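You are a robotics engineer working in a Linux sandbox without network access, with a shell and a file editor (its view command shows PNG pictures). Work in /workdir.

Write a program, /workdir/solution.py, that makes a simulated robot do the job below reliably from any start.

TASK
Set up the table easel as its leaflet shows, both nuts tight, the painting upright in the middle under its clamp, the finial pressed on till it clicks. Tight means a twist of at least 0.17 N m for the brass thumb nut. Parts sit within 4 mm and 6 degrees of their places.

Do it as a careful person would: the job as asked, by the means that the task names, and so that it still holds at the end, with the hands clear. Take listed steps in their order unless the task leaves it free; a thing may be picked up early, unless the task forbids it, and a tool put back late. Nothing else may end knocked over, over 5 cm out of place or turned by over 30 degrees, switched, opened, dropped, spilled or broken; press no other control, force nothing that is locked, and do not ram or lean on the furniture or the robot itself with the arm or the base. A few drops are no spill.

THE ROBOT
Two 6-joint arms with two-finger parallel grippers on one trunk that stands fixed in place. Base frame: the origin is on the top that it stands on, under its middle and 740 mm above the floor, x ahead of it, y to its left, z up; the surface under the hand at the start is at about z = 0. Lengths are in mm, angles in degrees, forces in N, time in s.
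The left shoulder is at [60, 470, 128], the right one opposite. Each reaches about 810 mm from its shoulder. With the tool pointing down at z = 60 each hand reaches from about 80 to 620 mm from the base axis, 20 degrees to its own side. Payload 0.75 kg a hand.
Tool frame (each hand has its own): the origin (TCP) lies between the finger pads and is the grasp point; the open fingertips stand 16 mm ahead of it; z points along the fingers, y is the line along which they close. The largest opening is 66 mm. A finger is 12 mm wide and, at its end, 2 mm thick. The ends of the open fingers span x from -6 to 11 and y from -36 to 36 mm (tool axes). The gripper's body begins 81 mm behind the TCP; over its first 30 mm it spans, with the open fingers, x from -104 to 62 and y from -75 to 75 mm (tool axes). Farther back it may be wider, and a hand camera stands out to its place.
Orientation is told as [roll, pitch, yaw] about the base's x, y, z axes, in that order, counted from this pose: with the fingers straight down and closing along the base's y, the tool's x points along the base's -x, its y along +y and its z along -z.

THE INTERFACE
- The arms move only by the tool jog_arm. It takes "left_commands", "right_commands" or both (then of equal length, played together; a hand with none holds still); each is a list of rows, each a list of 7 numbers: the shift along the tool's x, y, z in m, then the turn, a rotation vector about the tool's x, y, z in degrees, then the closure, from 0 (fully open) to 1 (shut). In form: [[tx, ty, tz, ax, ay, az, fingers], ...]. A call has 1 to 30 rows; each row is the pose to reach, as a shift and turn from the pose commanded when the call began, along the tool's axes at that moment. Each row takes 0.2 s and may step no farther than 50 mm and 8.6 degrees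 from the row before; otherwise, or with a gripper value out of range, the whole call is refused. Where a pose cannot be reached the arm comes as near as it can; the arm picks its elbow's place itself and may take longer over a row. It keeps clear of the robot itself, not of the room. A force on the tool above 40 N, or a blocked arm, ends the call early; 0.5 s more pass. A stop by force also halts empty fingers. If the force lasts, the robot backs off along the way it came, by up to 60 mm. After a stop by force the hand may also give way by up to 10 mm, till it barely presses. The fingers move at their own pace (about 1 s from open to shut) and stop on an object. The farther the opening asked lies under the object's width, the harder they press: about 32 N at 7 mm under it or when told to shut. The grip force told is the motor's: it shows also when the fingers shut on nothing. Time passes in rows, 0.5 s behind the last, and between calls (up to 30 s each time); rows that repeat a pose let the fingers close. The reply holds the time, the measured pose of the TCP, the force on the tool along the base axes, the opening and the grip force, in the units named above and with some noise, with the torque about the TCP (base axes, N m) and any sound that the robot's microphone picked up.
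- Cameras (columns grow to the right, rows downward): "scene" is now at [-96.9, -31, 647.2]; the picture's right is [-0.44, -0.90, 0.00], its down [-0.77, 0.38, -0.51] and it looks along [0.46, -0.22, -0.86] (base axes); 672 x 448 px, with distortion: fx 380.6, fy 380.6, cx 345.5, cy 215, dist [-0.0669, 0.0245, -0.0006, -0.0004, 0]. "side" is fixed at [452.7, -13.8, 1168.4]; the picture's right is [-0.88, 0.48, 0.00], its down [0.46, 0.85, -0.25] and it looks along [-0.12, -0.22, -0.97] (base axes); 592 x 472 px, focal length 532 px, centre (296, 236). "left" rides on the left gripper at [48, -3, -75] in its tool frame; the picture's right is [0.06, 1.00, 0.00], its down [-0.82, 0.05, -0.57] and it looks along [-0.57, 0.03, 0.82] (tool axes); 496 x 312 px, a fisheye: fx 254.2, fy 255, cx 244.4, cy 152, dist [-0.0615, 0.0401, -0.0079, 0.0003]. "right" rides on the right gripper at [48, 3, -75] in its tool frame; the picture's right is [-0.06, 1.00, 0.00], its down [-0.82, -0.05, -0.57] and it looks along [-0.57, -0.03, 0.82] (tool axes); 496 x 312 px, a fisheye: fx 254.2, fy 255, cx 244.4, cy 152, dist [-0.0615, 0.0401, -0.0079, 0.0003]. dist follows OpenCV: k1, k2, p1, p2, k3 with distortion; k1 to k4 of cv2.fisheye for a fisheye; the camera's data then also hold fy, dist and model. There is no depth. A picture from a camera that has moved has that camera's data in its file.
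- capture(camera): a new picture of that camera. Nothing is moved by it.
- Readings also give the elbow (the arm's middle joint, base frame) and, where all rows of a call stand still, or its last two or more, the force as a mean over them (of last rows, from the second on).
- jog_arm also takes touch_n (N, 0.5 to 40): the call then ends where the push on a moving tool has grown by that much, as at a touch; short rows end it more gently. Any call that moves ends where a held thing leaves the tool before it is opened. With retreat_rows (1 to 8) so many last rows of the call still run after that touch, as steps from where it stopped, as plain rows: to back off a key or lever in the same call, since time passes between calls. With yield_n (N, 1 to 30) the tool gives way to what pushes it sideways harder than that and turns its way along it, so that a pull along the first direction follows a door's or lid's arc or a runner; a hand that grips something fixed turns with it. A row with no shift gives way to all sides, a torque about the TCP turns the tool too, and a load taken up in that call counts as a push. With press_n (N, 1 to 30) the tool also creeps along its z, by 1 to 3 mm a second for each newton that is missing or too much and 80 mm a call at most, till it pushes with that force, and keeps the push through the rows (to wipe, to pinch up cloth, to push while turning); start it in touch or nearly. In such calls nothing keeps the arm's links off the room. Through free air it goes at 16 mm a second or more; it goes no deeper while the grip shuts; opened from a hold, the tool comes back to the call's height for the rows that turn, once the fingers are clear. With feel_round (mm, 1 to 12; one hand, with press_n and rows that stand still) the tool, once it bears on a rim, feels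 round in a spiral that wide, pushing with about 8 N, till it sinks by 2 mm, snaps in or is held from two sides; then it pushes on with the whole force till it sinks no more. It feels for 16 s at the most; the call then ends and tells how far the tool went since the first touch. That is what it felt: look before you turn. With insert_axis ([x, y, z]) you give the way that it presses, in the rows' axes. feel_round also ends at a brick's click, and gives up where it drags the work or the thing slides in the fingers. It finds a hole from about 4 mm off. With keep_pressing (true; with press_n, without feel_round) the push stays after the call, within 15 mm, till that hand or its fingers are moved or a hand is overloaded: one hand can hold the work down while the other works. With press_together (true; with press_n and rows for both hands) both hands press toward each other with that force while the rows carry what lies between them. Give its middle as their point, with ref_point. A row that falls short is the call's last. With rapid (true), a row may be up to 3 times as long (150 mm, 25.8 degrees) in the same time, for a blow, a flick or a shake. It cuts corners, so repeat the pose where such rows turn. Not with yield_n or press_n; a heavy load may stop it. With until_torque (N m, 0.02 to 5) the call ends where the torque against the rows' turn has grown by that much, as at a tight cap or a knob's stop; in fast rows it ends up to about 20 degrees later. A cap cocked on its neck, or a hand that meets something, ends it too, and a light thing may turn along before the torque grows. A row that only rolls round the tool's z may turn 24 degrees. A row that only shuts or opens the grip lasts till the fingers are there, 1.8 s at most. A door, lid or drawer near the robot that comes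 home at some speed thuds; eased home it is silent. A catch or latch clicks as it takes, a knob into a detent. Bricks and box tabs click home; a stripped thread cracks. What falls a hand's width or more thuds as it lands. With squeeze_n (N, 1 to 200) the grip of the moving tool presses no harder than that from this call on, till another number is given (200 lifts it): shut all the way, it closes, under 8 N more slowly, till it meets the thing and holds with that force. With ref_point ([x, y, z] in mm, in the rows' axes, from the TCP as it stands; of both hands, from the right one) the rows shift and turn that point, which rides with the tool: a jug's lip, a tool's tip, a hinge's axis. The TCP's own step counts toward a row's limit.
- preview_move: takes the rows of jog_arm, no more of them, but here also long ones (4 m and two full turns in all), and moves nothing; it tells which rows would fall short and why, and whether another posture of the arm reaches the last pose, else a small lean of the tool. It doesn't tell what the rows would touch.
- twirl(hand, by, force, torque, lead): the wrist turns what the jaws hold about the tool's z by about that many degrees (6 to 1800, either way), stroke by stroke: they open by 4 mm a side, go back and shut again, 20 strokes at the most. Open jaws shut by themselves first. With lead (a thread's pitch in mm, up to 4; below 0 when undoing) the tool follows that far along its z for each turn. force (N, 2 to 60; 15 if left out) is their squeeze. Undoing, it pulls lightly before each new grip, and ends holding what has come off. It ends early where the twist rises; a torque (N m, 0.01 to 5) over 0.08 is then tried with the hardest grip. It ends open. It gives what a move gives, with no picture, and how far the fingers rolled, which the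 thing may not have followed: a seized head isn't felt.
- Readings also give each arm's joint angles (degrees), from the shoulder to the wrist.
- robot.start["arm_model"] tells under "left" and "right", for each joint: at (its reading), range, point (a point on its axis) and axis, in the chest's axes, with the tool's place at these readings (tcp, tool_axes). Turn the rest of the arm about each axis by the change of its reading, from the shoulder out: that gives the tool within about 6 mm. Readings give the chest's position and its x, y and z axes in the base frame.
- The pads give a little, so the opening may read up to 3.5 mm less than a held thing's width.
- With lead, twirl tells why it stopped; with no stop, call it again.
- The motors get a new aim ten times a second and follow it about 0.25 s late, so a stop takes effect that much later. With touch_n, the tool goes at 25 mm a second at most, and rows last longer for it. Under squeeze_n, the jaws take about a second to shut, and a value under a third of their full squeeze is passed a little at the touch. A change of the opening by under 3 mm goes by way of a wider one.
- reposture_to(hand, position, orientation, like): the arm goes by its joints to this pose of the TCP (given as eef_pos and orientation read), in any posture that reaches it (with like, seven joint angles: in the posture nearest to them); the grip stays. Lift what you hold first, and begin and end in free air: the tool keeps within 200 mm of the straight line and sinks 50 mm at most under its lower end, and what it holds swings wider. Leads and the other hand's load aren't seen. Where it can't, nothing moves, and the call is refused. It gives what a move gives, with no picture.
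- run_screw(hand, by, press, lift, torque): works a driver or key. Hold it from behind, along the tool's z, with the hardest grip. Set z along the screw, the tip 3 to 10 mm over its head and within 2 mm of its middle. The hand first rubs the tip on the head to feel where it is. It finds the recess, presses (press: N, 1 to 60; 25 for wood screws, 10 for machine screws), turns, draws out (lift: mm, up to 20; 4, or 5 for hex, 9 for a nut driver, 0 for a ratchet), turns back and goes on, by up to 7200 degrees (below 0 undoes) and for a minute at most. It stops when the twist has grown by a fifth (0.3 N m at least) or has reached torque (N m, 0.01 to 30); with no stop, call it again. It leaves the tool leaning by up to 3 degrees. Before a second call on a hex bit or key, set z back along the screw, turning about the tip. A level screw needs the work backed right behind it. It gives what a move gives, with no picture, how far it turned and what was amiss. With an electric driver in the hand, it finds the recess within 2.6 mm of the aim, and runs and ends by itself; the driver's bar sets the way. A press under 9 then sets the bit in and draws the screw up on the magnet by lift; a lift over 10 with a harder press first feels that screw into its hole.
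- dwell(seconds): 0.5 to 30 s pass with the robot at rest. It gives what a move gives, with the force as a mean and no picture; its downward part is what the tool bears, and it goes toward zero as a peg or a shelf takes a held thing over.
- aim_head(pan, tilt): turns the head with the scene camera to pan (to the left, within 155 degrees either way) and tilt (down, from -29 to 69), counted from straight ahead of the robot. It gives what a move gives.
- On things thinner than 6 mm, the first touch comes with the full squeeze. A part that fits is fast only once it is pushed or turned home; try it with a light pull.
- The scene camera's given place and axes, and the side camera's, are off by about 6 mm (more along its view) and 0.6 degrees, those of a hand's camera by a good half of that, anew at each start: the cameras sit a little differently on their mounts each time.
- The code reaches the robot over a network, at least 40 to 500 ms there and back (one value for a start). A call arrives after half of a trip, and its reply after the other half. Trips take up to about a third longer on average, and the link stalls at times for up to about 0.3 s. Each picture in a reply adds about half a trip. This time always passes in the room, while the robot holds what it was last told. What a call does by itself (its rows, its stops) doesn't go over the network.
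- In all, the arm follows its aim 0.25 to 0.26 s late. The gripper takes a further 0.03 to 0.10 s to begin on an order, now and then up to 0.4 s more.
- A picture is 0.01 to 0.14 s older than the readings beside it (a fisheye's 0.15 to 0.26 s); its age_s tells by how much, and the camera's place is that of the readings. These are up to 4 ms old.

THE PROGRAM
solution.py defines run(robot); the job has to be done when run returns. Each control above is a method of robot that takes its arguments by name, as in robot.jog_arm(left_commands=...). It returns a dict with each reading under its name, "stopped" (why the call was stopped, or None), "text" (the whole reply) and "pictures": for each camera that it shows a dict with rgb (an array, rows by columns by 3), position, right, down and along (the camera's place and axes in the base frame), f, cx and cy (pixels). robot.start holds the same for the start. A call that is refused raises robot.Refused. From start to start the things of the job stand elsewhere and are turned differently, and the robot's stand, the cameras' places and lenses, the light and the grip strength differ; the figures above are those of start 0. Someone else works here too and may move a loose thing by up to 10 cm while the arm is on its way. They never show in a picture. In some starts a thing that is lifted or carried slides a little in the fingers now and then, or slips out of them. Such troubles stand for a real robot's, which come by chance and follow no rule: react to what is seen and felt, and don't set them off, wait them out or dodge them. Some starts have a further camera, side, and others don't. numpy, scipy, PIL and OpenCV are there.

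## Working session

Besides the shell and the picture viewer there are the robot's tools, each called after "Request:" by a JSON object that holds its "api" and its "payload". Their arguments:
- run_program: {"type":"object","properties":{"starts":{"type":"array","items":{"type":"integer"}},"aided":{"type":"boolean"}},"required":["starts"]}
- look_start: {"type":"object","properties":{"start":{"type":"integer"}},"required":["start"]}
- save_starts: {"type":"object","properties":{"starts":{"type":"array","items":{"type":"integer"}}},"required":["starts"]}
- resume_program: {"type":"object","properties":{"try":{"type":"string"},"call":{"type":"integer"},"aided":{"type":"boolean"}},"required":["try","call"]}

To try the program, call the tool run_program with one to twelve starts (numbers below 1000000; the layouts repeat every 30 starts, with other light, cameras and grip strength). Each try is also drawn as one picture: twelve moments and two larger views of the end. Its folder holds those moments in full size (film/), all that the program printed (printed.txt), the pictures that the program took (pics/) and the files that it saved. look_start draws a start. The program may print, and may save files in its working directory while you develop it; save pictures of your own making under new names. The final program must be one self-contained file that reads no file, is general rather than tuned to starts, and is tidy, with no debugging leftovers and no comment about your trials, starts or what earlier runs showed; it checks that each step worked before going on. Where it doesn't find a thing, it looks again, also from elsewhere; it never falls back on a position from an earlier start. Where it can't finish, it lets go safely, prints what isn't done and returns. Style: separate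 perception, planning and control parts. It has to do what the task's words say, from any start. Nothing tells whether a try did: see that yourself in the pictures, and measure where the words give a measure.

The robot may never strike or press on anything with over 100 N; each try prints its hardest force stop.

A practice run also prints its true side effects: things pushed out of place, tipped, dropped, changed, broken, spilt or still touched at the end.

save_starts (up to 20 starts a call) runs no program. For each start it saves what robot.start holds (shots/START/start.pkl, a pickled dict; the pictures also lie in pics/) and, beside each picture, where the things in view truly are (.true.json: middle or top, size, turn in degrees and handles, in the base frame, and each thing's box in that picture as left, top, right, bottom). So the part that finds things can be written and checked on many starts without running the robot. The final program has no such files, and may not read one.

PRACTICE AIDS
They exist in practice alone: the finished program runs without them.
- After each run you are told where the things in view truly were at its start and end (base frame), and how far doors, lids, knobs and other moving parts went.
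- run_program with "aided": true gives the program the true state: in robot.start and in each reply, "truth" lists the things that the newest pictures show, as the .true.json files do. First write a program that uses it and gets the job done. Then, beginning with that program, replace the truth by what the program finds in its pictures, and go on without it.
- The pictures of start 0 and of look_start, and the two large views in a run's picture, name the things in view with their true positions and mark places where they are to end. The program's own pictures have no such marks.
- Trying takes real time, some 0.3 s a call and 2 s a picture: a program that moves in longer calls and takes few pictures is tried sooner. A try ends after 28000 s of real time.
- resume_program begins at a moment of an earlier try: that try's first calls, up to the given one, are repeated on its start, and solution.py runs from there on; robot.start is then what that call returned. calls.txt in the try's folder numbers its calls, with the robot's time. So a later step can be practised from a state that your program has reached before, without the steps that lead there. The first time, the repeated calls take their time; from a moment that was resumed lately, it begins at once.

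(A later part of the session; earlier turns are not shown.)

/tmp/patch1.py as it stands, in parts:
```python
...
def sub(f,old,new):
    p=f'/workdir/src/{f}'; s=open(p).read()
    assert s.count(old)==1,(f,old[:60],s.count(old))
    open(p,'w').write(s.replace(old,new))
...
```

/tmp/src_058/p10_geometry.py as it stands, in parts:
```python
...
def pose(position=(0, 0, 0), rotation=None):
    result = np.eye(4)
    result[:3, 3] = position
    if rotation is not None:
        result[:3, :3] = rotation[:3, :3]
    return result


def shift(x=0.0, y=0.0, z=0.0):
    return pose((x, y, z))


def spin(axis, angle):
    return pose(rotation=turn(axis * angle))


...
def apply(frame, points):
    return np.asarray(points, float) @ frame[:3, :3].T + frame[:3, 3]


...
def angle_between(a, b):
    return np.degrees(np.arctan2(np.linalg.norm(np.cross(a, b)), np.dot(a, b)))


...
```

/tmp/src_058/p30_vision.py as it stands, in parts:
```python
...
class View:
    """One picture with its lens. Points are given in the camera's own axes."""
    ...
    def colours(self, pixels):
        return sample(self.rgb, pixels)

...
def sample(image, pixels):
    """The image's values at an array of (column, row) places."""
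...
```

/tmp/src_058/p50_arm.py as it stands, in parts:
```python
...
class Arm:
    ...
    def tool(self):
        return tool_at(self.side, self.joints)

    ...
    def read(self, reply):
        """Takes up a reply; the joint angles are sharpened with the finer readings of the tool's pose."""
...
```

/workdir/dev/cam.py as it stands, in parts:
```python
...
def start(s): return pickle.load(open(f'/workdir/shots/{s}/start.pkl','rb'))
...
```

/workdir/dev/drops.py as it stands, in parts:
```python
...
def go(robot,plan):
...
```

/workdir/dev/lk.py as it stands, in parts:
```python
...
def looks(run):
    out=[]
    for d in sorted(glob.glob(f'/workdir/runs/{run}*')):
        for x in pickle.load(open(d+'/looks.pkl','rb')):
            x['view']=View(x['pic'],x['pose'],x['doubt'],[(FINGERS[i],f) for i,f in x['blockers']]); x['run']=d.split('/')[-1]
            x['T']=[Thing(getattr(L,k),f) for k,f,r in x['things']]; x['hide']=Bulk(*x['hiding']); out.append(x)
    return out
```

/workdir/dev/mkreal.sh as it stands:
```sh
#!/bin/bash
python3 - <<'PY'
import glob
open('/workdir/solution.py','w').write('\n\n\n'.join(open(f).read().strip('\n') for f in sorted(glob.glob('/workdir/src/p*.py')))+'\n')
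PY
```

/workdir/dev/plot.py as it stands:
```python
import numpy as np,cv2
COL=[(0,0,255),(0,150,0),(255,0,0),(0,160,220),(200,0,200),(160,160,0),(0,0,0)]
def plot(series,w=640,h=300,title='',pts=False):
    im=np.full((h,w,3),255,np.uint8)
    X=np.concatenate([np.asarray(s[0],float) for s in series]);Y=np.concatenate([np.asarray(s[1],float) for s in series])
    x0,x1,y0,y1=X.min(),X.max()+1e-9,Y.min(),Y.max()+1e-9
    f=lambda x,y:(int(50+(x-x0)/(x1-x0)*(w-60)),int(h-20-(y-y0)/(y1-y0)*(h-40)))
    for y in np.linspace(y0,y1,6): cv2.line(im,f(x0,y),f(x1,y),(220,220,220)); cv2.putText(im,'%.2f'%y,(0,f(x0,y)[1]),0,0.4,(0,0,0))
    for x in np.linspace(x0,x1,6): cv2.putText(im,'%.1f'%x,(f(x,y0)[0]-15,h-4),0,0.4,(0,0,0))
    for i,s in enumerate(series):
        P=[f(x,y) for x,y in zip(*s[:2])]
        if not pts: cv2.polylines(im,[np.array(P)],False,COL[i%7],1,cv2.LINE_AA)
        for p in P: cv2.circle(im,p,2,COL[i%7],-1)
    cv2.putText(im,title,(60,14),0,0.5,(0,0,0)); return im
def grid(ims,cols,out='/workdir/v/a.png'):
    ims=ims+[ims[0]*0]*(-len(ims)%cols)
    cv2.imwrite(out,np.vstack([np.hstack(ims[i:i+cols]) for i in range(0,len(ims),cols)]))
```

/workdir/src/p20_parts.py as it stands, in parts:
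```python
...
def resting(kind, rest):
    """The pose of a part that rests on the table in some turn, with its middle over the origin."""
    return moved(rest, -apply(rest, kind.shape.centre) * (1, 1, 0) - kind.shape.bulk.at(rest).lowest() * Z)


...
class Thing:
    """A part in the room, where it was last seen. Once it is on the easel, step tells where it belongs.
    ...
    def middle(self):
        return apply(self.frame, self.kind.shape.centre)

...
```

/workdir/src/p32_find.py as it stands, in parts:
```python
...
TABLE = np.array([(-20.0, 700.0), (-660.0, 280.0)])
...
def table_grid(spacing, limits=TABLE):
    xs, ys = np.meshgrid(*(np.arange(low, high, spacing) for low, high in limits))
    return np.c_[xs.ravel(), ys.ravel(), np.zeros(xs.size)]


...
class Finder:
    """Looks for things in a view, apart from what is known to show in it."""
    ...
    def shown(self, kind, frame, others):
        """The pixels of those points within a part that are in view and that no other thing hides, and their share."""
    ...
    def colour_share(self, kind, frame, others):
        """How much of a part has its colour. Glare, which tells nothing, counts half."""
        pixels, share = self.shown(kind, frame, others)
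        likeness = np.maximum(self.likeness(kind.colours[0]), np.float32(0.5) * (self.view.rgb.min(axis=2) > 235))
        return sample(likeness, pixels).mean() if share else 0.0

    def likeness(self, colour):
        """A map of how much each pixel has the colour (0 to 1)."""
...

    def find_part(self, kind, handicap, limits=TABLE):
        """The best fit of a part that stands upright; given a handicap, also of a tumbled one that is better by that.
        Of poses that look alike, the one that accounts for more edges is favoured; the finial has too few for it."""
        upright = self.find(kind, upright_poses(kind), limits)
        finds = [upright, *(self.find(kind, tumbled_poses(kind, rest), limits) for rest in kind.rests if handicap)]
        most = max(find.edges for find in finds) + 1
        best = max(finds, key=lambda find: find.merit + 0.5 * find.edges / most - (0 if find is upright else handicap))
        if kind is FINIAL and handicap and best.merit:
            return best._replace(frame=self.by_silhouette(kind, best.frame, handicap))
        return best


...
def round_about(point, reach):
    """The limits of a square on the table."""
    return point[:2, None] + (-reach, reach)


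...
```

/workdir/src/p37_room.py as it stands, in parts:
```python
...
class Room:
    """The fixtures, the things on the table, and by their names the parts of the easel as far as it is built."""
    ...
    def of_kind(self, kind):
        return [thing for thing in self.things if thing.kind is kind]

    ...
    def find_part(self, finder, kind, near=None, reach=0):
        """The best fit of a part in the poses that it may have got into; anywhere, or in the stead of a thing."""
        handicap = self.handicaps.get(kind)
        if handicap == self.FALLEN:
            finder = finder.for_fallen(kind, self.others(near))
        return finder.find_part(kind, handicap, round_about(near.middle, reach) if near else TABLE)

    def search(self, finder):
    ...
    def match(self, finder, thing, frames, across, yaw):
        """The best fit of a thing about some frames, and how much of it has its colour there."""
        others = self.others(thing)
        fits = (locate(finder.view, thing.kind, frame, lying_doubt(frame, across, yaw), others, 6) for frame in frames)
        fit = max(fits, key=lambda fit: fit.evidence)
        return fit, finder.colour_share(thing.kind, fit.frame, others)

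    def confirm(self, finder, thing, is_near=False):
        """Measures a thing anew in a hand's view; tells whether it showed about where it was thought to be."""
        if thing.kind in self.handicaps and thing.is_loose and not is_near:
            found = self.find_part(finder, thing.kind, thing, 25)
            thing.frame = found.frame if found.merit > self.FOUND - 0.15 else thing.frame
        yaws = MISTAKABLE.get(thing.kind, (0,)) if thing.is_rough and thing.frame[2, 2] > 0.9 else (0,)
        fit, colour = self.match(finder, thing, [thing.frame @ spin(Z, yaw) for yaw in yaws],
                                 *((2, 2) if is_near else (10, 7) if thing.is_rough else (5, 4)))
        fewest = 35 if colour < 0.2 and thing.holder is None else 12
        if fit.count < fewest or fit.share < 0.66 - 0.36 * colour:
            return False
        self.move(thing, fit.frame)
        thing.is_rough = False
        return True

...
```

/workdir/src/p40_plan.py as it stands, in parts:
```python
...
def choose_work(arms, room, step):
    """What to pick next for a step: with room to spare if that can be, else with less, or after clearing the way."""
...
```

```bash
cd /workdir; cat > dev/t_059.py <<'EOF'
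import sys,time; sys.path.insert(0,'/workdir/dev')
import lib as L
from lib import *
import pickle
def load(path):
    class Up(pickle.Unpickler):
        def persistent_load(s,n): return None if n=='robot' else getattr(L,n)
    return Up(open(path,'rb')).load()[1]
def look(run,n):
    l=[l for l in pickle.load(open(f'/workdir/runs/{run}/looks.pkl','rb')) if l['n']==n][0]
    return View(l['pic'],l['pose'],l['doubt'],[(FINGERS[a],b) for a,b in l['blockers']])
def show(p): print('   plan',None if p.thing is None else (p.thing.kind.name,p.side,round(p.cost,1),p.grasp.width,p.grasp.tool[:3,2].round(2),None if p.spot is None else (p.spot[:3,3].round(),p.spot[2,:3].round(1))))
if __name__=='__main__':
    print([g.width for g in NUT.grasps if g.width==14],[g.width for g in DIPPER.grasps if g.width==38])
    job=load('/workdir/runs/059_start663/ck_7.pkl'); t=time.time(); show(choose_work(job.arms,job.room,STEPS[7])); print(time.time()-t)
    job=load('/workdir/runs/059_start660/ck_7.pkl'); room=job.room; room.handicaps[NUT]=Room.FALLEN
    for n in (268,270,272,274,276):
        v=look('059_start660',n); F=Finder(v,OTHER_KIT); F.add(*room.things); r=room.find_part(F,NUT,Thing(NUT,shift(495,-402)),60)
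        print(n,round(r.merit,2),None if r.frame is None else (apply(r.frame,NUT.shape.centre).round(),r.frame[:3,2].round(2)))
        if r.merit>1.25: last=r
    room.things.append(Thing(NUT,last.frame)); show(choose_work(job.arms,room,STEPS[7]))
    job=load('/workdir/runs/059_start662/ck_7.pkl'); room=job.room; th=[t for t in room.of_kind(NUT) if t.step is None][0]
    for n in (314,320,329): print(n,room.confirm(Finder(look('059_start662',n)),th),th.frame[:3,3].round())
EOF
python3 dev/t_059.py; grep "find dipper" runs/059_start664/log.txt | awk '$5>1.2' | tail -3; grep wall runs/059_start664/log.txt | cut -c1-200
```

```text
[14, 14] [38, 38]
   plan ('mast', 'right', np.float64(7.4), 22, array([ 0.,  0., -1.]), (array([ 150., -150.,    0.]), array([0., 0., 1.])))
10.315381288528442
268 0.57 (array([ 485., -404.,    7.]), array([-0., -0., -1.]))
270 1.52 (array([ 486., -404.,   12.]), array([ 0.7 , -0.71,  0.  ]))
272 0.0 None
274 1.47 (array([ 485., -405.,   12.]), array([-0.97, -0.25, -0.  ]))
276 0.0 None
   plan ('mast', 'right', np.float64(5.3), 22, array([ 0.,  0., -1.]), (array([150., -60.,   0.]), array([0., 0., 1.])))
314 False [ 286. -459.   14.]
320 True [ 286. -460.   14.]
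329 False [ 286. -460.   14.]
[378 812s]   find dipper 1.54 [ 493. -636.   20.] 91 up [-0.  1.  0.]
[380 825s]   find dipper 1.8 [ 532. -635.   20.] -88 up [-0.  1.  0.]
[380 825s]   find dipper 1.27 [ 513. -627.   38.] 0 up [ 0.  0. -1.]
[30 73s] missing [] rough [] wall -659.0 8.0
```

```bash
cd /workdir; cat > /tmp/t.py <<'EOF'
import sys; sys.path.insert(0,'/workdir/dev')
from t_059 import *
job=load('/workdir/runs/059_start662/ck_7.pkl'); room=job.room; th=[t for t in room.of_kind(NUT) if t.step is None][0]
for n in (314,320,329,337,387,395):
    if n==387: th.frame=shift(390,-180,14)@ON_TOP
    F=Finder(look('059_start662',n)); fit,c=room.match(F,th,[th.frame],5,4); px,_=F.shown(NUT,fit.frame,[])
    print(n,round(fit.share,2),fit.count,round(c,2),np.percentile(sample(F.view.rgb,px),(25,50,75),axis=0).round().tolist())
job=load('/workdir/runs/059_start664/ck_12.pkl'); room=job.room; th=room.of_kind(DIPPER)[0]
for yaw in (91,-88):
    th.frame=shift(513,-635)@spin(Z,yaw)@resting(DIPPER,ON_FRONT); t=time.time(); show(choose_work(job.arms,room,STEPS[12])); print(time.time()-t)
EOF
python3 /tmp/t.py
```

```text
314 0.58 62 0.19 [[230.0, 216.0, 149.0], [245.0, 240.0, 205.0], [249.0, 247.0, 222.0]]
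320 0.61 70 0.29 [[235.0, 223.0, 175.0], [255.0, 252.0, 227.0], [255.0, 255.0, 246.0]]
329 0.61 68 0.1 [[200.0, 187.0, 159.0], [235.0, 231.0, 202.0], [237.0, 235.0, 224.0]]
337 0.59 66 0.22 [[215.0, 198.0, 152.0], [244.0, 239.0, 213.0], [245.0, 243.0, 233.0]]
387 0.57 62 0.04 [[213.0, 204.0, 183.0], [231.0, 224.0, 206.0], [233.0, 231.0, 220.0]]
395 0.61 67 0.1 [[214.0, 202.0, 180.0], [241.0, 234.0, 211.0], [245.0, 242.0, 228.0]]
   plan ('dipper', 'right', np.float64(30.5), 38, array([-1., -0., -0.]), (array([131., -30.,  20.]), array([0., 1., 0.])))
5.010177373886108
   plan ('dipper', 'right', np.float64(30.6), 38, array([-1.,  0., -0.]), (array([319., -30.,  20.]), array([0., 1., 0.])))
5.2221574783325195
```

```bash
cd /workdir; cat > /tmp/e3.py <<'EOF'
exec(open('/tmp/patch1.py').read())
sub('p32_find.py','''        likeness = np.maximum(self.likeness(kind.colours[0]), np.float32(0.5) * (self.view.rgb.min(axis=2) > 235))
        return sample(likeness, pixels).mean() if share else 0.0
''','''        glare = np.float32((self.view.rgb[..., 1] > 215) & (self.tones[..., 2] > 0.25))
        return sample(np.maximum(self.likeness(kind.colours[0]), glare / 2), pixels).mean() if share else 0.0
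''')
EOF
python3 /tmp/e3.py; python3 /tmp/t.py 2>&1 | head -6 | cut -c1-30; cat > solution.py <<'EOF'
import sys; sys.path.insert(0,'/workdir/dev')
import drops
def run(robot):
    base=[t for t in robot.start['truth'] if t['name']=='easel base'][0]['centre']
    ledge=abs(base[0]-249)<2 and abs(base[1]+228)<2
    drops.go(robot,[(0,0),(1,0),(2,0),(3,0),(4,1)] if ledge else [(12,2)])
EOF
```

```text
314 0.58 62 0.5 [[230.0, 216.0
320 0.61 70 0.49 [[235.0, 223.
329 0.61 68 0.45 [[200.0, 187.
337 0.59 66 0.45 [[215.0, 198.
387 0.57 62 0.39 [[213.0, 204.
395 0.61 67 0.4 [[214.0, 202.0
```

Request:
{"api": "run_program", "payload": {"starts": [665,662,664,667,660,668], "aided": true}}

```text
start 665: the program ran to its end; ended at 465 s after 257 calls; force stops 0; side effects: none; picture: runs/060_start665/film.png
truly, at the start (base frame, mm): easel base middle [249.0, -228.0, 28.0], turned -84.0 degrees; easel post middle [321.0, -411.0, 84.0], turned -93.0 degrees; square collar middle [355.0, -51.0, 11.0], turned -87.0 degrees; easel post middle [376.0, -414.0, 84.0], turned -93.0 degrees; square collar middle [371.0, 11.0, 11.0], turned -80.0 degrees; canvas ledge middle [164.0, 32.0, 8.0], turned -100.0 degrees; head rail middle [277.0, 11.0, 7.0], turned -105.0 degrees; easel mast middle [431.0, -416.0, 106.0], turned -93.0 degrees; tulip painting middle [455.0, -15.0, 83.0], turned -102.0 degrees; canvas clamp middle [379.0, 107.0, 10.0], turned -99.0 degrees; water dipper middle [319.0, -545.0, 19.0], turned -116.0 degrees; short round brush middle [227.0, -407.0, 70.0], turned -93.0 degrees; short round brush middle [272.0, -409.0, 70.0], turned -93.0 degrees; brass thumb nut middle [181.0, -477.0, 7.0], turned 7.0 degrees; brass thumb nut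 middle [232.0, -492.0, 7.0], turned -14.0 degrees; wooden finial middle [275.0, -489.0, 11.0], turned -3.0 degrees
truly, at the end (base frame, mm): easel base middle [249.0, -228.0, 28.0], turned -84.0 degrees; easel post middle [276.0, -173.0, 105.0], turned 96.0 degrees; square collar middle [269.0, -175.0, 63.0], turned -84.0 degrees; easel post middle [286.0, -274.0, 105.0], turned -84.0 degrees; square collar middle [279.0, -275.0, 63.0], turned -84.0 degrees; canvas ledge middle [266.0, -225.0, 83.0], turned -84.0 degrees; head rail middle [277.0, 11.0, 7.0], turned -105.0 degrees; easel mast middle [431.0, -416.0, 106.0], turned -93.0 degrees; tulip painting middle [455.0, -15.0, 83.0], turned -102.0 degrees; canvas clamp middle [379.0, 107.0, 10.0], turned -99.0 degrees; water dipper middle [319.0, -545.0, 19.0], turned -116.0 degrees; short round brush middle [227.0, -407.0, 70.0], turned -93.0 degrees; short round brush middle [272.0, -409.0, 70.0], turned -93.0 degrees; brass thumb nut middle [181.0, -477.0, 7.0], turned 7.0 degrees; brass thumb nut middle [232.0, -492.0, 7.0], turned -14.0 degrees; wooden finial middle [275.0, -489.0, 11.0], turned -3.0 degrees
cpu 80

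start 662: the program ran to its end; ended at 178 s after 86 calls; force stops 0; side effects: none; picture: runs/060_start662/film.png
truly, at the start (base frame, mm): easel base middle [261.0, -224.0, 28.0], turned -84.0 degrees; easel post middle [338.0, -398.0, 84.0], turned -89.0 degrees; square collar middle [351.0, -59.0, 11.0], turned -111.0 degrees; easel post middle [393.0, -397.0, 84.0], turned -89.0 degrees; square collar middle [303.0, -51.0, 11.0], turned -103.0 degrees; canvas ledge middle [162.0, 0.0, 8.0], turned -109.0 degrees; head rail middle [275.0, 50.0, 7.0], turned -83.0 degrees; easel mast middle [448.0, -395.0, 106.0], turned -89.0 degrees; tulip painting middle [453.0, -41.0, 83.0], turned -78.0 degrees; canvas clamp middle [363.0, 103.0, 10.0], turned -79.0 degrees; water dipper middle [496.0, -494.0, 19.0], turned -119.0 degrees; short round brush middle [243.0, -400.0, 70.0], turned -89.0 degrees; short round brush middle [288.0, -399.0, 70.0], turned -89.0 degrees; brass thumb nut middle [216.0, -469.0, 7.0], turned -22.0 degrees; brass thumb nut middle [279.0, -510.0, 7.0], turned 2.0 degrees; wooden finial middle [386.0, -476.0, 11.0], turned 21.0 degrees
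truly, at the end (base frame, mm): easel base middle [261.0, -224.0, 28.0], turned -84.0 degrees; easel post middle [337.0, -398.0, 84.0], turned -89.0 degrees; square collar middle [351.0, -59.0, 11.0], turned -111.0 degrees; easel post middle [392.0, -397.0, 84.0], turned -89.0 degrees; square collar middle [303.0, -51.0, 11.0], turned -103.0 degrees; canvas ledge middle [162.0, 0.0, 8.0], turned -109.0 degrees; head rail middle [275.0, 50.0, 7.0], turned -83.0 degrees; easel mast middle [447.0, -395.0, 106.0], turned -89.0 degrees; tulip painting middle [453.0, -41.0, 83.0], turned -78.0 degrees; canvas clamp middle [363.0, 103.0, 10.0], turned -79.0 degrees; water dipper middle [202.0, -154.0, 31.0], turned 174.0 degrees; short round brush middle [242.0, -400.0, 70.0], turned -89.0 degrees; short round brush middle [287.0, -399.0, 70.0], turned -89.0 degrees; brass thumb nut middle [216.0, -469.0, 7.0], turned -22.0 degrees; brass thumb nut middle [279.0, -510.0, 7.0], turned 2.0 degrees; wooden finial middle [386.0, -476.0, 11.0], turned 21.0 degrees
cpu 36

start 664: the program ran to its end; ended at 730 s after 218 calls; force stops 0; side effects: none; picture: runs/060_start664/film.png
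truly, at the start (base frame, mm): easel base middle [297.0, -220.0, 28.0], turned -80.0 degrees; easel post middle [325.0, -415.0, 84.0], turned -92.0 degrees; square collar middle [439.0, -135.0, 11.0], turned -114.0 degrees; easel post middle [380.0, -417.0, 84.0], turned -92.0 degrees; square collar middle [380.0, 22.0, 11.0], turned -56.0 degrees; canvas ledge middle [117.0, -40.0, 8.0], turned -78.0 degrees; head rail middle [316.0, 19.0, 7.0], turned -100.0 degrees; easel mast middle [435.0, -419.0, 106.0], turned -92.0 degrees; tulip painting middle [512.0, 2.0, 83.0], turned -111.0 degrees; canvas clamp middle [392.0, 115.0, 10.0], turned -111.0 degrees; water dipper middle [451.0, -490.0, 19.0], turned -74.0 degrees; short round brush middle [230.0, -411.0, 70.0], turned -92.0 degrees; short round brush middle [275.0, -413.0, 70.0], turned -92.0 degrees; brass thumb nut middle [148.0, -346.0, 7.0], turned 31.0 degrees; brass thumb nut middle [284.0, -521.0, 7.0], turned 4.0 degrees; wooden finial middle [359.0, -487.0, 11.0], turned -27.0 degrees
truly, at the end (base frame, mm): easel base middle [297.0, -220.0, 28.0], turned -80.0 degrees; easel post middle [325.0, -415.0, 84.0], turned -92.0 degrees; square collar middle [439.0, -135.0, 11.0], turned -114.0 degrees; easel post middle [380.0, -417.0, 84.0], turned -92.0 degrees; square collar middle [380.0, 22.0, 11.0], turned -56.0 degrees; canvas ledge middle [117.0, -40.0, 8.0], turned -78.0 degrees; head rail middle [316.0, 19.0, 7.0], turned -100.0 degrees; easel mast middle [435.0, -419.0, 106.0], turned -92.0 degrees; tulip painting middle [512.0, 2.0, 83.0], turned -111.0 degrees; canvas clamp middle [392.0, 115.0, 10.0], turned -111.0 degrees; water dipper middle [233.0, -155.0, 31.0], turned -144.0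 degrees; short round brush middle [230.0, -411.0, 70.0], turned -92.0 degrees; short round brush middle [275.0, -413.0, 70.0], turned -92.0 degrees; brass thumb nut middle [148.0, -346.0, 7.0], turned 31.0 degrees; brass thumb nut middle [284.0, -521.0, 7.0], turned 4.0 degrees; wooden finial middle [316.0, -532.0, 11.0], turned -63.0 degrees
cpu 183

start 667: the program ran to its end; ended at 1471 s after 550 calls; force stops 0; side effects: none; picture: runs/060_start667/film.png
truly, at the start (base frame, mm): easel base middle [310.0, -229.0, 28.0], turned -85.0 degrees; easel post middle [288.0, -401.0, 84.0], turned -89.0 degrees; square collar middle [436.0, -148.0, 11.0], turned -62.0 degrees; easel post middle [343.0, -400.0, 84.0], turned -89.0 degrees; square collar middle [331.0, -74.0, 11.0], turned -98.0 degrees; canvas ledge middle [217.0, 21.0, 8.0], turned -119.0 degrees; head rail middle [313.0, 39.0, 7.0], turned -90.0 degrees; easel mast middle [398.0, -399.0, 106.0], turned -89.0 degrees; tulip painting middle [462.0, -3.0, 83.0], turned -101.0 degrees; canvas clamp middle [380.0, 98.0, 10.0], turned -96.0 degrees; water dipper middle [433.0, -512.0, 19.0], turned -80.0 degrees; short round brush middle [193.0, -402.0, 70.0], turned -89.0 degrees; short round brush middle [238.0, -401.0, 70.0], turned -89.0 degrees; brass thumb nut middle [190.0, -507.0, 7.0], turned -25.0 degrees; brass thumb nut middle [260.0, -465.0, 7.0], turned -3.0 degrees; wooden finial middle [256.0, -506.0, 11.0], turned 11.0 degrees
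truly, at the end (base frame, mm): easel base middle [310.0, -229.0, 28.0], turned -85.0 degrees; easel post middle [288.0, -401.0, 84.0], turned -89.0 degrees; square collar middle [436.0, -148.0, 11.0], turned -62.0 degrees; easel post middle [343.0, -400.0, 84.0], turned -89.0 degrees; square collar middle [331.0, -74.0, 11.0], turned -98.0 degrees; canvas ledge middle [217.0, 21.0, 8.0], turned -119.0 degrees; head rail middle [313.0, 39.0, 7.0], turned -90.0 degrees; easel mast middle [398.0, -399.0, 106.0], turned -89.0 degrees; tulip painting middle [462.0, -3.0, 83.0], turned -101.0 degrees; canvas clamp middle [380.0, 98.0, 10.0], turned -96.0 degrees; water dipper middle [253.0, -158.0, 31.0], turned -6.0 degrees; short round brush middle [193.0, -402.0, 70.0], turned -89.0 degrees; short round brush middle [238.0, -401.0, 70.0], turned -89.0 degrees; brass thumb nut middle [190.0, -507.0, 7.0], turned -25.0 degrees; brass thumb nut middle [260.0, -465.0, 7.0], turned -3.0 degrees; wooden finial middle [256.0, -506.0, 11.0], turned 11.0 degrees
cpu 308

start 660: the program ran to its end; ended at 1396 s after 642 calls; force stops 0; side effects: ez dipper on the floor; picture: runs/060_start660/film.png
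truly, at the start (base frame, mm): easel base middle [280.0, -221.0, 28.0], turned -81.0 degrees; easel post middle [304.0, -411.0, 84.0], turned -86.0 degrees; square collar middle [406.0, -51.0, 11.0], turned -67.0 degrees; easel post middle [359.0, -407.0, 84.0], turned -86.0 degrees; square collar middle [286.0, -63.0, 11.0], turned -126.0 degrees; canvas ledge middle [177.0, 40.0, 8.0], turned -60.0 degrees; head rail middle [302.0, 51.0, 7.0], turned -75.0 degrees; easel mast middle [414.0, -403.0, 106.0], turned -86.0 degrees; tulip painting middle [491.0, -48.0, 83.0], turned -124.0 degrees; canvas clamp middle [427.0, 70.0, 10.0], turned -82.0 degrees; water dipper middle [405.0, -535.0, 19.0], turned -84.0 degrees; short round brush middle [209.0, -418.0, 70.0], turned -86.0 degrees; short round brush middle [254.0, -414.0, 70.0], turned -86.0 degrees; brass thumb nut middle [325.0, -536.0, 7.0], turned 5.0 degrees; brass thumb nut middle [217.0, -507.0, 7.0], turned -15.0 degrees; wooden finial middle [341.0, -493.0, 11.0], turned 0.0 degrees
truly, at the end (base frame, mm): easel base middle [280.0, -221.0, 28.0], turned -81.0 degrees; easel post middle [303.0, -411.0, 84.0], turned -86.0 degrees; square collar middle [406.0, -51.0, 11.0], turned -67.0 degrees; easel post middle [358.0, -407.0, 84.0], turned -86.0 degrees; square collar middle [286.0, -63.0, 11.0], turned -126.0 degrees; canvas ledge middle [177.0, 40.0, 8.0], turned -60.0 degrees; head rail middle [302.0, 51.0, 7.0], turned -75.0 degrees; easel mast middle [158.0, -272.0, 100.0], turned -120.0 degrees; tulip painting middle [491.0, -48.0, 83.0], turned -124.0 degrees; canvas clamp middle [427.0, 70.0, 10.0], turned -82.0 degrees; water dipper middle [-1060.0, 527.0, -720.0], turned 149.0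 degrees; short round brush middle [209.0, -418.0, 70.0], turned -86.0 degrees; short round brush middle [254.0, -415.0, 70.0], turned -86.0 degrees; brass thumb nut middle [325.0, -536.0, 7.0], turned 5.0 degrees; brass thumb nut middle [217.0, -507.0, 7.0], turned -15.0 degrees; wooden finial middle [341.0, -493.0, 11.0], turned 0.0 degrees
cpu 261

start 668: the program ran to its end; ended at 529 s after 181 calls; force stops 0; side effects: none; picture: runs/060_start668/film.png
truly, at the start (base frame, mm): easel base middle [329.0, -219.0, 28.0], turned -84.0 degrees; easel post middle [331.0, -403.0, 84.0], turned -87.0 degrees; square collar middle [341.0, 11.0, 11.0], turned -91.0 degrees; easel post middle [386.0, -401.0, 84.0], turned -87.0 degrees; square collar middle [374.0, -66.0, 11.0], turned -102.0 degrees; canvas ledge middle [120.0, -90.0, 8.0], turned -110.0 degrees; head rail middle [249.0, 8.0, 7.0], turned -102.0 degrees; easel mast middle [441.0, -398.0, 106.0], turned -87.0 degrees; tulip painting middle [467.0, 20.0, 83.0], turned -83.0 degrees; canvas clamp middle [355.0, 60.0, 10.0], turned -92.0 degrees; water dipper middle [421.0, -478.0, 19.0], turned -89.0 degrees; short round brush middle [236.0, -408.0, 70.0], turned -87.0 degrees; short round brush middle [281.0, -406.0, 70.0], turned -87.0 degrees; brass thumb nut middle [188.0, -493.0, 7.0], turned -29.0 degrees; brass thumb nut middle [237.0, -524.0, 7.0], turned -23.0 degrees; wooden finial middle [336.0, -508.0, 11.0], turned 6.0 degrees
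truly, at the end (base frame, mm): easel base middle [329.0, -219.0, 28.0], turned -84.0 degrees; easel post middle [331.0, -403.0, 84.0], turned -87.0 degrees; square collar middle [341.0, 11.0, 11.0], turned -91.0 degrees; easel post middle [386.0, -401.0, 84.0], turned -87.0 degrees; square collar middle [374.0, -66.0, 11.0], turned -102.0 degrees; canvas ledge middle [120.0, -90.0, 8.0], turned -110.0 degrees; head rail middle [249.0, 8.0, 7.0], turned -102.0 degrees; easel mast middle [441.0, -398.0, 106.0], turned -87.0 degrees; tulip painting middle [467.0, 20.0, 83.0], turned -83.0 degrees; canvas clamp middle [355.0, 60.0, 10.0], turned -92.0 degrees; water dipper middle [198.0, -240.0, 20.0], turned -120.0 degrees; short round brush middle [236.0, -408.0, 70.0], turned -87.0 degrees; short round brush middle [281.0, -406.0, 70.0], turned -87.0 degrees; brass thumb nut middle [188.0, -493.0, 7.0], turned -29.0 degrees; brass thumb nut middle [237.0, -524.0, 7.0], turned -23.0 degrees; wooden finial middle [336.0, -508.0, 11.0], turned 6.0 degrees
cpu 210
```

```bash
cd /workdir; dev/mkreal.sh; for s in 667 668 660; do echo "== $s"; awk "/STEP 12 /,/RESULT/" runs/060_start$s/log.txt | grep "INJECTED\|SETBACK\|work\|picked\|RESULT" | sed 's/ w [0-9.]* open [0-9.]*//; s/ q \[.*//' | cut -c1-120 | awk '{k=$3 $4 $5; if(k!=p) print; p=k}' | head -26; done
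```

```text
== 667
[24 64s]  work dipper [ 428. -521.   -0.] right cost 1.55 tilt 0 
[36 96s]  picked 38.5
[39 103s] INJECTED 10 [ 457. -450.  268.]
[39 103s] SETBACK injected drop
[42 108s]  work dipper [ 462. -427.   20.] right cost 31.36 tilt 90 relay [ 160. -256.   20.]
[52 154s]  picked 38.6
[60 173s]  work dipper [ 199. -210.   20.] right cost 4.4 tilt 40 
[69 204s]  picked 38.8
[79 226s]  work dipper [ 199. -210.   20.] right cost 4.38 tilt 40 
[88 259s]  picked 38.8
[101 284s]  work dipper [ 199. -210.   20.] right cost 4.39 tilt 40 
[111 318s]  picked 39.1
[124 344s]  work dipper [ 199. -210.   20.] right cost 4.38 tilt 40 
[137 380s]  picked 39.3
[147 402s]  work dipper [ 199. -210.   20.] right cost 4.38 tilt 40 
[156 432s]  picked 39.2
[167 455s]  work dipper [ 199. -210.   20.] right cost 4.38 tilt 40 
[177 487s]  picked 38.8
[186 507s]  work dipper [ 199. -210.   20.] right cost 4.39 tilt 40 
[196 541s]  picked 38.3
[206 562s]  work dipper [ 199. -210.   20.] right cost 4.38 tilt 40 
[215 594s]  picked 39.1
[225 616s]  work dipper [ 199. -210.   20.] right cost 4.39 tilt 40 
[234 646s]  picked 38.7
[244 669s] SETBACK no grasp was found
[246 672s]  work dipper [ 199. -213.   20.] right cost 4.69 tilt 40 
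== 668
[35 77s]  work dipper [ 416. -465.    0.] right cost 1.54 tilt 15 
[44 87s]  picked 38.7
[47 94s] INJECTED 9 [ 508. -459.  189.]
[47 94s] SETBACK injected drop
[54 102s]  work dipper [ 402. -440.   20.] right cost 26.78 tilt 90 relay [ 196. -250.   20.]
[62 132s]  picked 34.9
[73 153s]  work dipper [ 196. -250.   20.] right cost 5.12 tilt 40 
[75 158s] SETBACK the dipper isn't where it was seen
[90 190s]  work dipper [ 203. -241.   20.] right cost 6.2 tilt 40 
[94 207s] SETBACK the dipper isn't where it was seen
[109 240s]  work dipper [ 170. -222.   20.] right cost 24.42 tilt 90 relay [ 166. -280.   20.]
[114 271s] SETBACK the dipper isn't where it was seen
[120 285s]  work dipper [ 169. -223.   20.] right cost 24.38 tilt 90 relay [ 166. -280.   20.]
[125 317s] SETBACK the dipper isn't where it was seen
[131 330s]  work dipper [ 170. -223.   20.] right cost 24.38 tilt 90 relay [ 166. -280.   20.]
[136 360s] SETBACK the dipper isn't where it was seen
[146 382s]  work dipper [ 170. -222.   20.] right cost 24.39 tilt 90 relay [ 166. -280.   20.]
[151 412s] SETBACK the dipper isn't where it was seen
[161 432s]  work dipper [ 170. -222.   20.] right cost 24.4 tilt 90 relay [ 166. -280.   20.]
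[166 461s] SETBACK the dipper isn't where it was seen
[172 475s]  work dipper [ 169. -223.   20.] right cost 24.37 tilt 90 relay [ 166. -280.   20.]
[177 506s] SETBACK the dipper isn't where it was seen
[179 511s]  work dipper [ 175. -248.   20.] right cost 16.95 tilt -50 relay [ 180. -240.    0.]
[181 529s] SETBACK the dipper isn't where it was seen
[181 529s] RESULT dipper False
== 660
[22 44s]  work dipper [ 396. -536.   -0.] right cost 2.51 tilt 0 
[30 60s]  picked 38.8
[33 70s] INJECTED 13 [ 364. -512.  415.]
[33 70s] SETBACK injected drop
[38 79s]  work mast [ 406. -405.    6.] right cost 7.83 tilt 0 relay [ 150. -270.    0.]
[46 103s]  picked 11.0
[58 121s]  work dipper [ 459. -395.   20.] right cost 28.1 tilt 90 relay [ 390. -131.   20.]
[68 144s] SETBACK the fingers didn't close on the dipper
[70 146s]  work dipper [ 460. -402.   20.] right cost 31.55 tilt 90 relay [ 390. -131.   20.]
[78 166s]  picked 34.6
[88 180s]  work dipper [ 390. -131.   20.] right cost 5.34 tilt 40 
[97 204s]  picked 38.8
[107 234s]  work dipper [ 390. -131.   20.] right cost 4.89 tilt 40 
[116 258s]  picked 38.9
[126 286s]  work dipper [ 390. -131.   20.] right cost 4.9 tilt 40 
[136 310s]  picked 38.2
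[146 339s]  work dipper [ 390. -131.   20.] right cost 4.89 tilt 40 
[151 357s] SETBACK the dipper isn't where it was seen
[155 363s]  work dipper [ 398. -193.   20.] right cost 7.54 tilt 40 
[166 396s]  picked 38.4
[175 415s]  work dipper [ 390. -131.   20.] right cost 4.71 tilt 40 
[185 440s]  picked 38.0
[195 468s]  work dipper [ 390. -131.   20.] right cost 4.7 tilt 40 
[204 492s]  picked 38.3
[218 524s]  work dipper [ 390. -131.   20.] right cost 4.71 tilt 40 
[229 550s]  picked 38.4
```

```bash
cd /workdir; grep "^\[\(6[0-6]\|8[0-1]\) " runs/060_start667/log.txt | grep -i dipper | cut -c1-120 | head -16; echo; grep "^\[\(7[3-5]\|9[0-4]\|11[0-4]\) " runs/060_start668/log.txt | grep -i dipper | cut -c1-120 | head -28; python3 - <<'EOF'
import pickle
for run,ns in (('667',(42,44,62,81,103)),('668',(54,75,92,94,111,114)),('660',(90,109))):
    T=pickle.load(open(f'/workdir/runs/060_start{run}/truths.pkl','rb'))
    for n in ns:
        if n in T: print(run,n,[(t['centre'],t['yaw'],t.get('tilt')) for t in T[n] if 'dipper' in t['name']])
EOF
python3 dev/dx.py 3 0.5 060_start667:62 060_start667:81 060_start660:90 060_start668:75 060_start668:94 060_start668:114
```

```text
[60 173s]  work dipper [ 199. -210.   20.] right cost 4.4 tilt 40 w 40 open 58.0 
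[62 177s]   find dipper 1.05 [ 177. -208.    0.] 0 up [0. 0. 1.]
[62 177s]   find dipper 1.64 [ 162. -207.   20.] 89 up [-0.  1. -0.]
[62 177s]   find dipper 0.83 [ 176. -208.   38.] 0 up [ 0.  0. -1.]
[62 177s]    fit dipper 0.84/86 [-0.   0.   0.1  0.1  0.1 -0. ]
[62 177s]   confirm dipper True colour 0.90 [ 162. -207.] 89
[62 177s]  work dipper [ 162. -207.   20.] right cost 23.79 tilt 90 w 40 open 58.0 relay [ 199. -210.   20.]
[65 197s]    fit dipper 0.67/105 [-0.4  0.3 -2.7 -0.1  0.3 -0. ]
[65 197s]   confirm dipper True colour 0.89 [ 159. -208.] 90
[81 230s]   find dipper 0.74 [ 186. -213.   -0.] 0 up [0. 0. 1.]
[81 230s]   find dipper 1.31 [ 162. -212.   20.] 91 up [0. 1. 0.]
[81 230s]   find dipper 0.66 [ 184. -215.   38.] 0 up [-0.  0. -1.]
[81 230s]    fit dipper 0.86/90 [ 0.4  0.3 -0.6 -0.  -0.7 -0. ]
[81 230s]   confirm dipper True colour 0.62 [ 161. -211.] 91
[81 230s]  work dipper [ 161. -211.   20.] right cost 23.8 tilt 90 w 40 open 58.0 relay [ 199. -210.   20.]

[73 153s]  work dipper [ 196. -250.   20.] right cost 5.12 tilt 40 w 40 open 58.0 
[75 158s]   find dipper 0.43 [ 191. -232.   -0.] 0 up [0. 0. 1.]
[75 158s]   find dipper 0.83 [ 205. -242.   20.] -119 up [-0.  1.  0.]
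[75 158s]   find dipper 0.64 [ 189. -229.   38.] 0 up [ 0.  0. -1.]
[75 158s]    fit dipper 0.46/51 [-9.9 -1.5 -2.6  0.1 -1.2 -0. ]
[75 158s]   confirm dipper False colour 0.36 [ 196. -250.] -120
[75 158s] SETBACK the dipper isn't where it was seen
[90 190s]   find dipper 0.78 [ 184. -235.   -0.] 0 up [-0. -0.  1.]
[90 190s]   find dipper 1.24 [ 204. -241.   20.] -117 up [-0.  1. -0.]
[90 190s]   find dipper 0.78 [ 194. -241.   38.] 0 up [ 0. -0. -1.]
[90 190s]    fit dipper 0.78/81 [ 0.2 -0.  -0.   0.  -0.8  0. ]
[90 190s]   confirm dipper True colour 0.71 [ 203. -241.] -118
[90 190s]  work dipper [ 203. -241.   20.] right cost 6.2 tilt 40 w 40 open 58.0 
[92 204s]   find dipper 1.03 [ 169. -222.   20.] 60 up [ 0.  1. -0.]
[92 204s]    fit dipper 0.57/74 [ 0.2  0.2  0.1  0.  -1.2  0. ]
[92 204s]   confirm dipper True colour 0.32 [ 203. -241.] -119
[92 204s]  work dipper [ 203. -241.   20.] right cost 5.71 tilt 40 w 40 open 58.0 
[94 207s]    fit dipper 0.54/88 [-0.2 -0.  -0.3 -0.   0.1 -0. ]
[94 207s]   confirm dipper False colour 0.27 [ 203. -241.] -119
[94 207s] SETBACK the dipper isn't where it was seen
[111 253s]   find dipper 0.97 [ 186. -230.   -0.] 0 up [-0. -0.  1.]
[111 253s]   find dipper 1.72 [ 204. -240.   20.] -119 up [ 0.  1. -0.]
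[111 253s]   find dipper 1.03 [ 186. -231.   38.] 0 up [-0.  0. -1.]
[111 253s]    fit dipper 0.78/84 [-0.   0.  -0.   0.   0.1  0. ]
[111 253s]   confirm dipper True colour 0.97 [ 204. -240.] -119
[111 253s]  work dipper [ 204. -240.   20.] right cost 7.64 tilt 40 w 40 open 58.0 
[114 271s]    fit dipper 0.47/71 [ 1.3  0.2 -0.7  0.  -0.7  0. ]
[114 271s]   confirm dipper False colour 0.25 [ 204. -240.] -119
667 42 [([455.0, -402.0, 20.0], 123.0, 90)]
667 62 [([180.0, -203.0, 20.0], -89.0, 90)]
667 81 [([180.0, -207.0, 20.0], 91.0, 90)]
667 103 [([179.0, -212.0, 20.0], -89.0, 90)]
668 54 [([388.0, -452.0, 20.0], 93.0, 90)]
668 75 [([198.0, -240.0, 20.0], -120.0, 90)]
668 92 [([198.0, -240.0, 20.0], -120.0, 90)]
668 94 [([198.0, -240.0, 20.0], -120.0, 90)]
668 111 [([198.0, -240.0, 20.0], -120.0, 90)]
668 114 [([198.0, -240.0, 20.0], -120.0, 90)]
660 90 [([404.0, -151.0, 20.0], 178.0, 90)]
660 109 [([397.0, -149.0, 20.0], 0.0, 90)]
```

View /workdir/v/a.png

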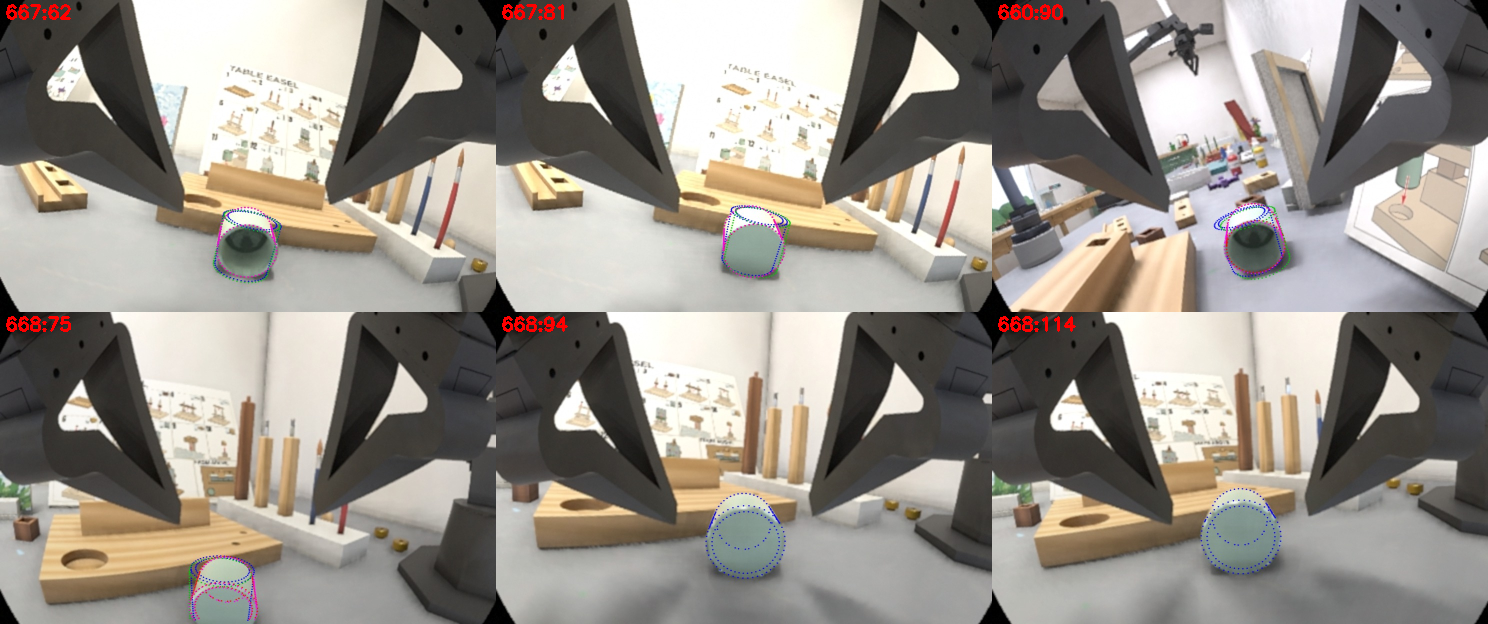

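```bash
cd /workdir; cat > /tmp/e4.py <<'EOF'
exec(open('/tmp/patch1.py').read())
sub('p32_find.py','''    def find_part(self, kind, handicap, limits=TABLE):
''','''    def by_mouth(self, frame, likely):
        """A lying dipper's frame, or that with its ends swapped: its mouth is shaded where its bottom is even.
        If neither end shows well, it is the one nearer to a likely frame."""
        mouth, eye = DIPPER.shape.high * Z, self.view.pose[:3, 3]
        frames = frame, frame @ pose(mouth) @ spin(Y, 180)
        facing, away = sorted(frames, key=lambda other: -other[:3, 2] @ (eye - other[:3, 3]))
        pixels = self.pixels(apply(facing, mouth + table_grid(2, round_about(mouth, 10.1))))
        if angle_between(facing[:3, 2], eye - apply(facing, mouth)) > 65 or sample(self.free, pixels).mean() < 0.7:
            return max(frames, key=lambda other: other[:3, 2] @ likely[:3, 2])
        return facing if np.ptp(np.percentile(sample(self.tones, pixels)[:, 2], (10, 90))) > 0.2 else away

    def find_part(self, kind, handicap, limits=TABLE):
''')
sub('p37_room.py','''        return finder.find_part(kind, handicap, round_about(near.middle, reach) if near else TABLE)
''','''        found = finder.find_part(kind, handicap, round_about(near.middle, reach) if near else TABLE)
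        if kind is DIPPER and found.merit and abs(found.frame[2, 2]) < 0.5:
            return found._replace(frame=finder.by_mouth(found.frame, (near or found).frame))
        return found
''')
EOF
python3 /tmp/e4.py; sed -i 's/ or sample(self.free, pixels).mean() < 0.7:/ or sample(self.unhidden, pixels).mean() < 0.7:/' src/p32_find.py; cat > /tmp/t.py <<'EOF'
import sys; sys.path.insert(0,'/workdir/dev')
from t_059 import *
ims=[]
for run in ('060_start667','060_start668','060_start660','060_start664','059_start662','059_start667'):
    T=pickle.load(open(f'/workdir/runs/{run}/truths.pkl','rb')); k=0
    job=load(f'/workdir/runs/{run}/ck_12.pkl'); room=job.room; room.handicaps[DIPPER]=Room.FALLEN; th=room.of_kind(DIPPER)[0]
    for l in pickle.load(open(f'/workdir/runs/{run}/looks.pkl','rb')):
        d=[t for t in T.get(l['n'],[]) if 'dipper' in t['name'] and t.get('tilt')==90]
        if not d or np.linalg.norm(l['pose'][:3,3]-d[0]['centre'])>260 or l['pose'][2,3]>150 or k>=5: continue
        k+=1; v=View(l['pic'],l['pose'],l['doubt'],[(FINGERS[a],b) for a,b in l['blockers']]); F=Finder(v)
        th.frame=[f for kk,f,_ in l['things'] if kk=='DIPPER'][0]; ok=room.confirm(F,th); fr=th.frame; eye=v.pose[:3,3]
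        fit,c=room.match(F,th,[fr],2,2)
        faces=fr[:3,2]@(eye-fr[:3,3])>0; fa=fr if faces else fr@shift(z=38)@spin(Y,180)
        px=F.pixels(apply(fa,38*Z+table_grid(2,round_about(Z*0.,10.1)))); sp=np.ptp(np.percentile(sample(F.tones,px)[:,2],(10,90)))
        u=F.pixels(th.middle[None])[0]; im=cv2.resize(cv2.getRectSubPix(v.rgb[:,:,::-1].astype(np.uint8).copy(),(110,110),tuple(map(float,u))),(150,150))
        for i,s in enumerate(('%s %.2f'%('mouth' if faces else 'bottom',sp),'%s %.2f c%.2f'%('ok' if ok else 'NO',fit.share,c))): cv2.putText(im,s,(2,13+14*i),0,.45,(0,0,255),1)
        ims.append(im)
ims+=[ims[0]*0]*(-len(ims)%8); cv2.imwrite('/workdir/v/a.png',np.vstack([np.hstack(ims[i:i+8]) for i in range(0,len(ims),8)]))
EOF
time python3 /tmp/t.py
```

```text
real	0m43.389s
user	0m40.963s
sys	0m0.634s
```

View /workdir/v/a.png

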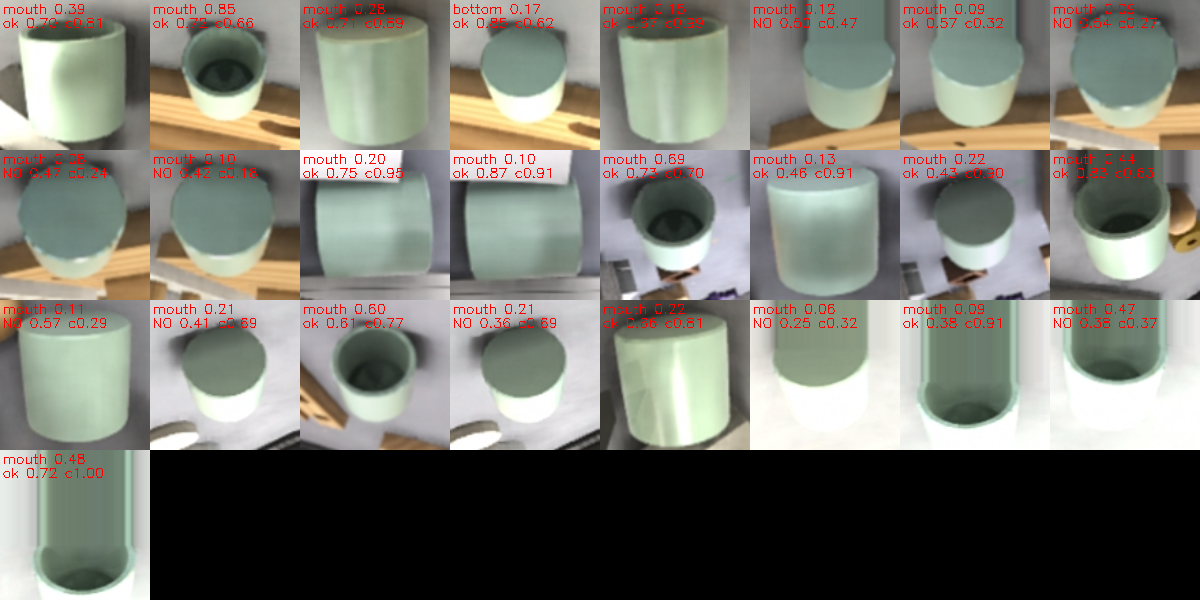

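```bash
cd /workdir; cat > /tmp/e5.py <<'EOF'
exec(open('/tmp/patch1.py').read())
sub('p37_room.py','''        found = finder.find_part(kind, handicap, round_about(near.middle, reach) if near else TABLE)
        if kind is DIPPER and found.merit and abs(found.frame[2, 2]) < 0.5:
            return found._replace(frame=finder.by_mouth(found.frame, (near or found).frame))
        return found
''','''        return finder.find_part(kind, handicap, round_about(near.middle, reach) if near else TABLE)
''')
sub('p37_room.py','''            thing.frame = found.frame if found.merit > self.FOUND - 0.15 else thing.frame
''','''            frame = found.frame if found.merit > self.FOUND - 0.15 else thing.frame
            is_lying_dipper = thing.kind is DIPPER and abs(frame[2, 2]) < 0.5
            thing.frame = finder.by_mouth(frame, thing.frame) if is_lying_dipper else frame
''')
sub('p32_find.py','(10, 90))) > 0.2 else','(10, 90))) > 0.34 else')
EOF
python3 /tmp/e5.py; python3 /tmp/t.py & (timeout 100 python3 dev/t_plan.py 3 2>&1 | tail -5 | cut -c1-400); wait; dev/mkreal.sh; awk 'length>120' solution.py; python3 -c "import solution"
```

```text
3 pai:4.1/-20 4s
```

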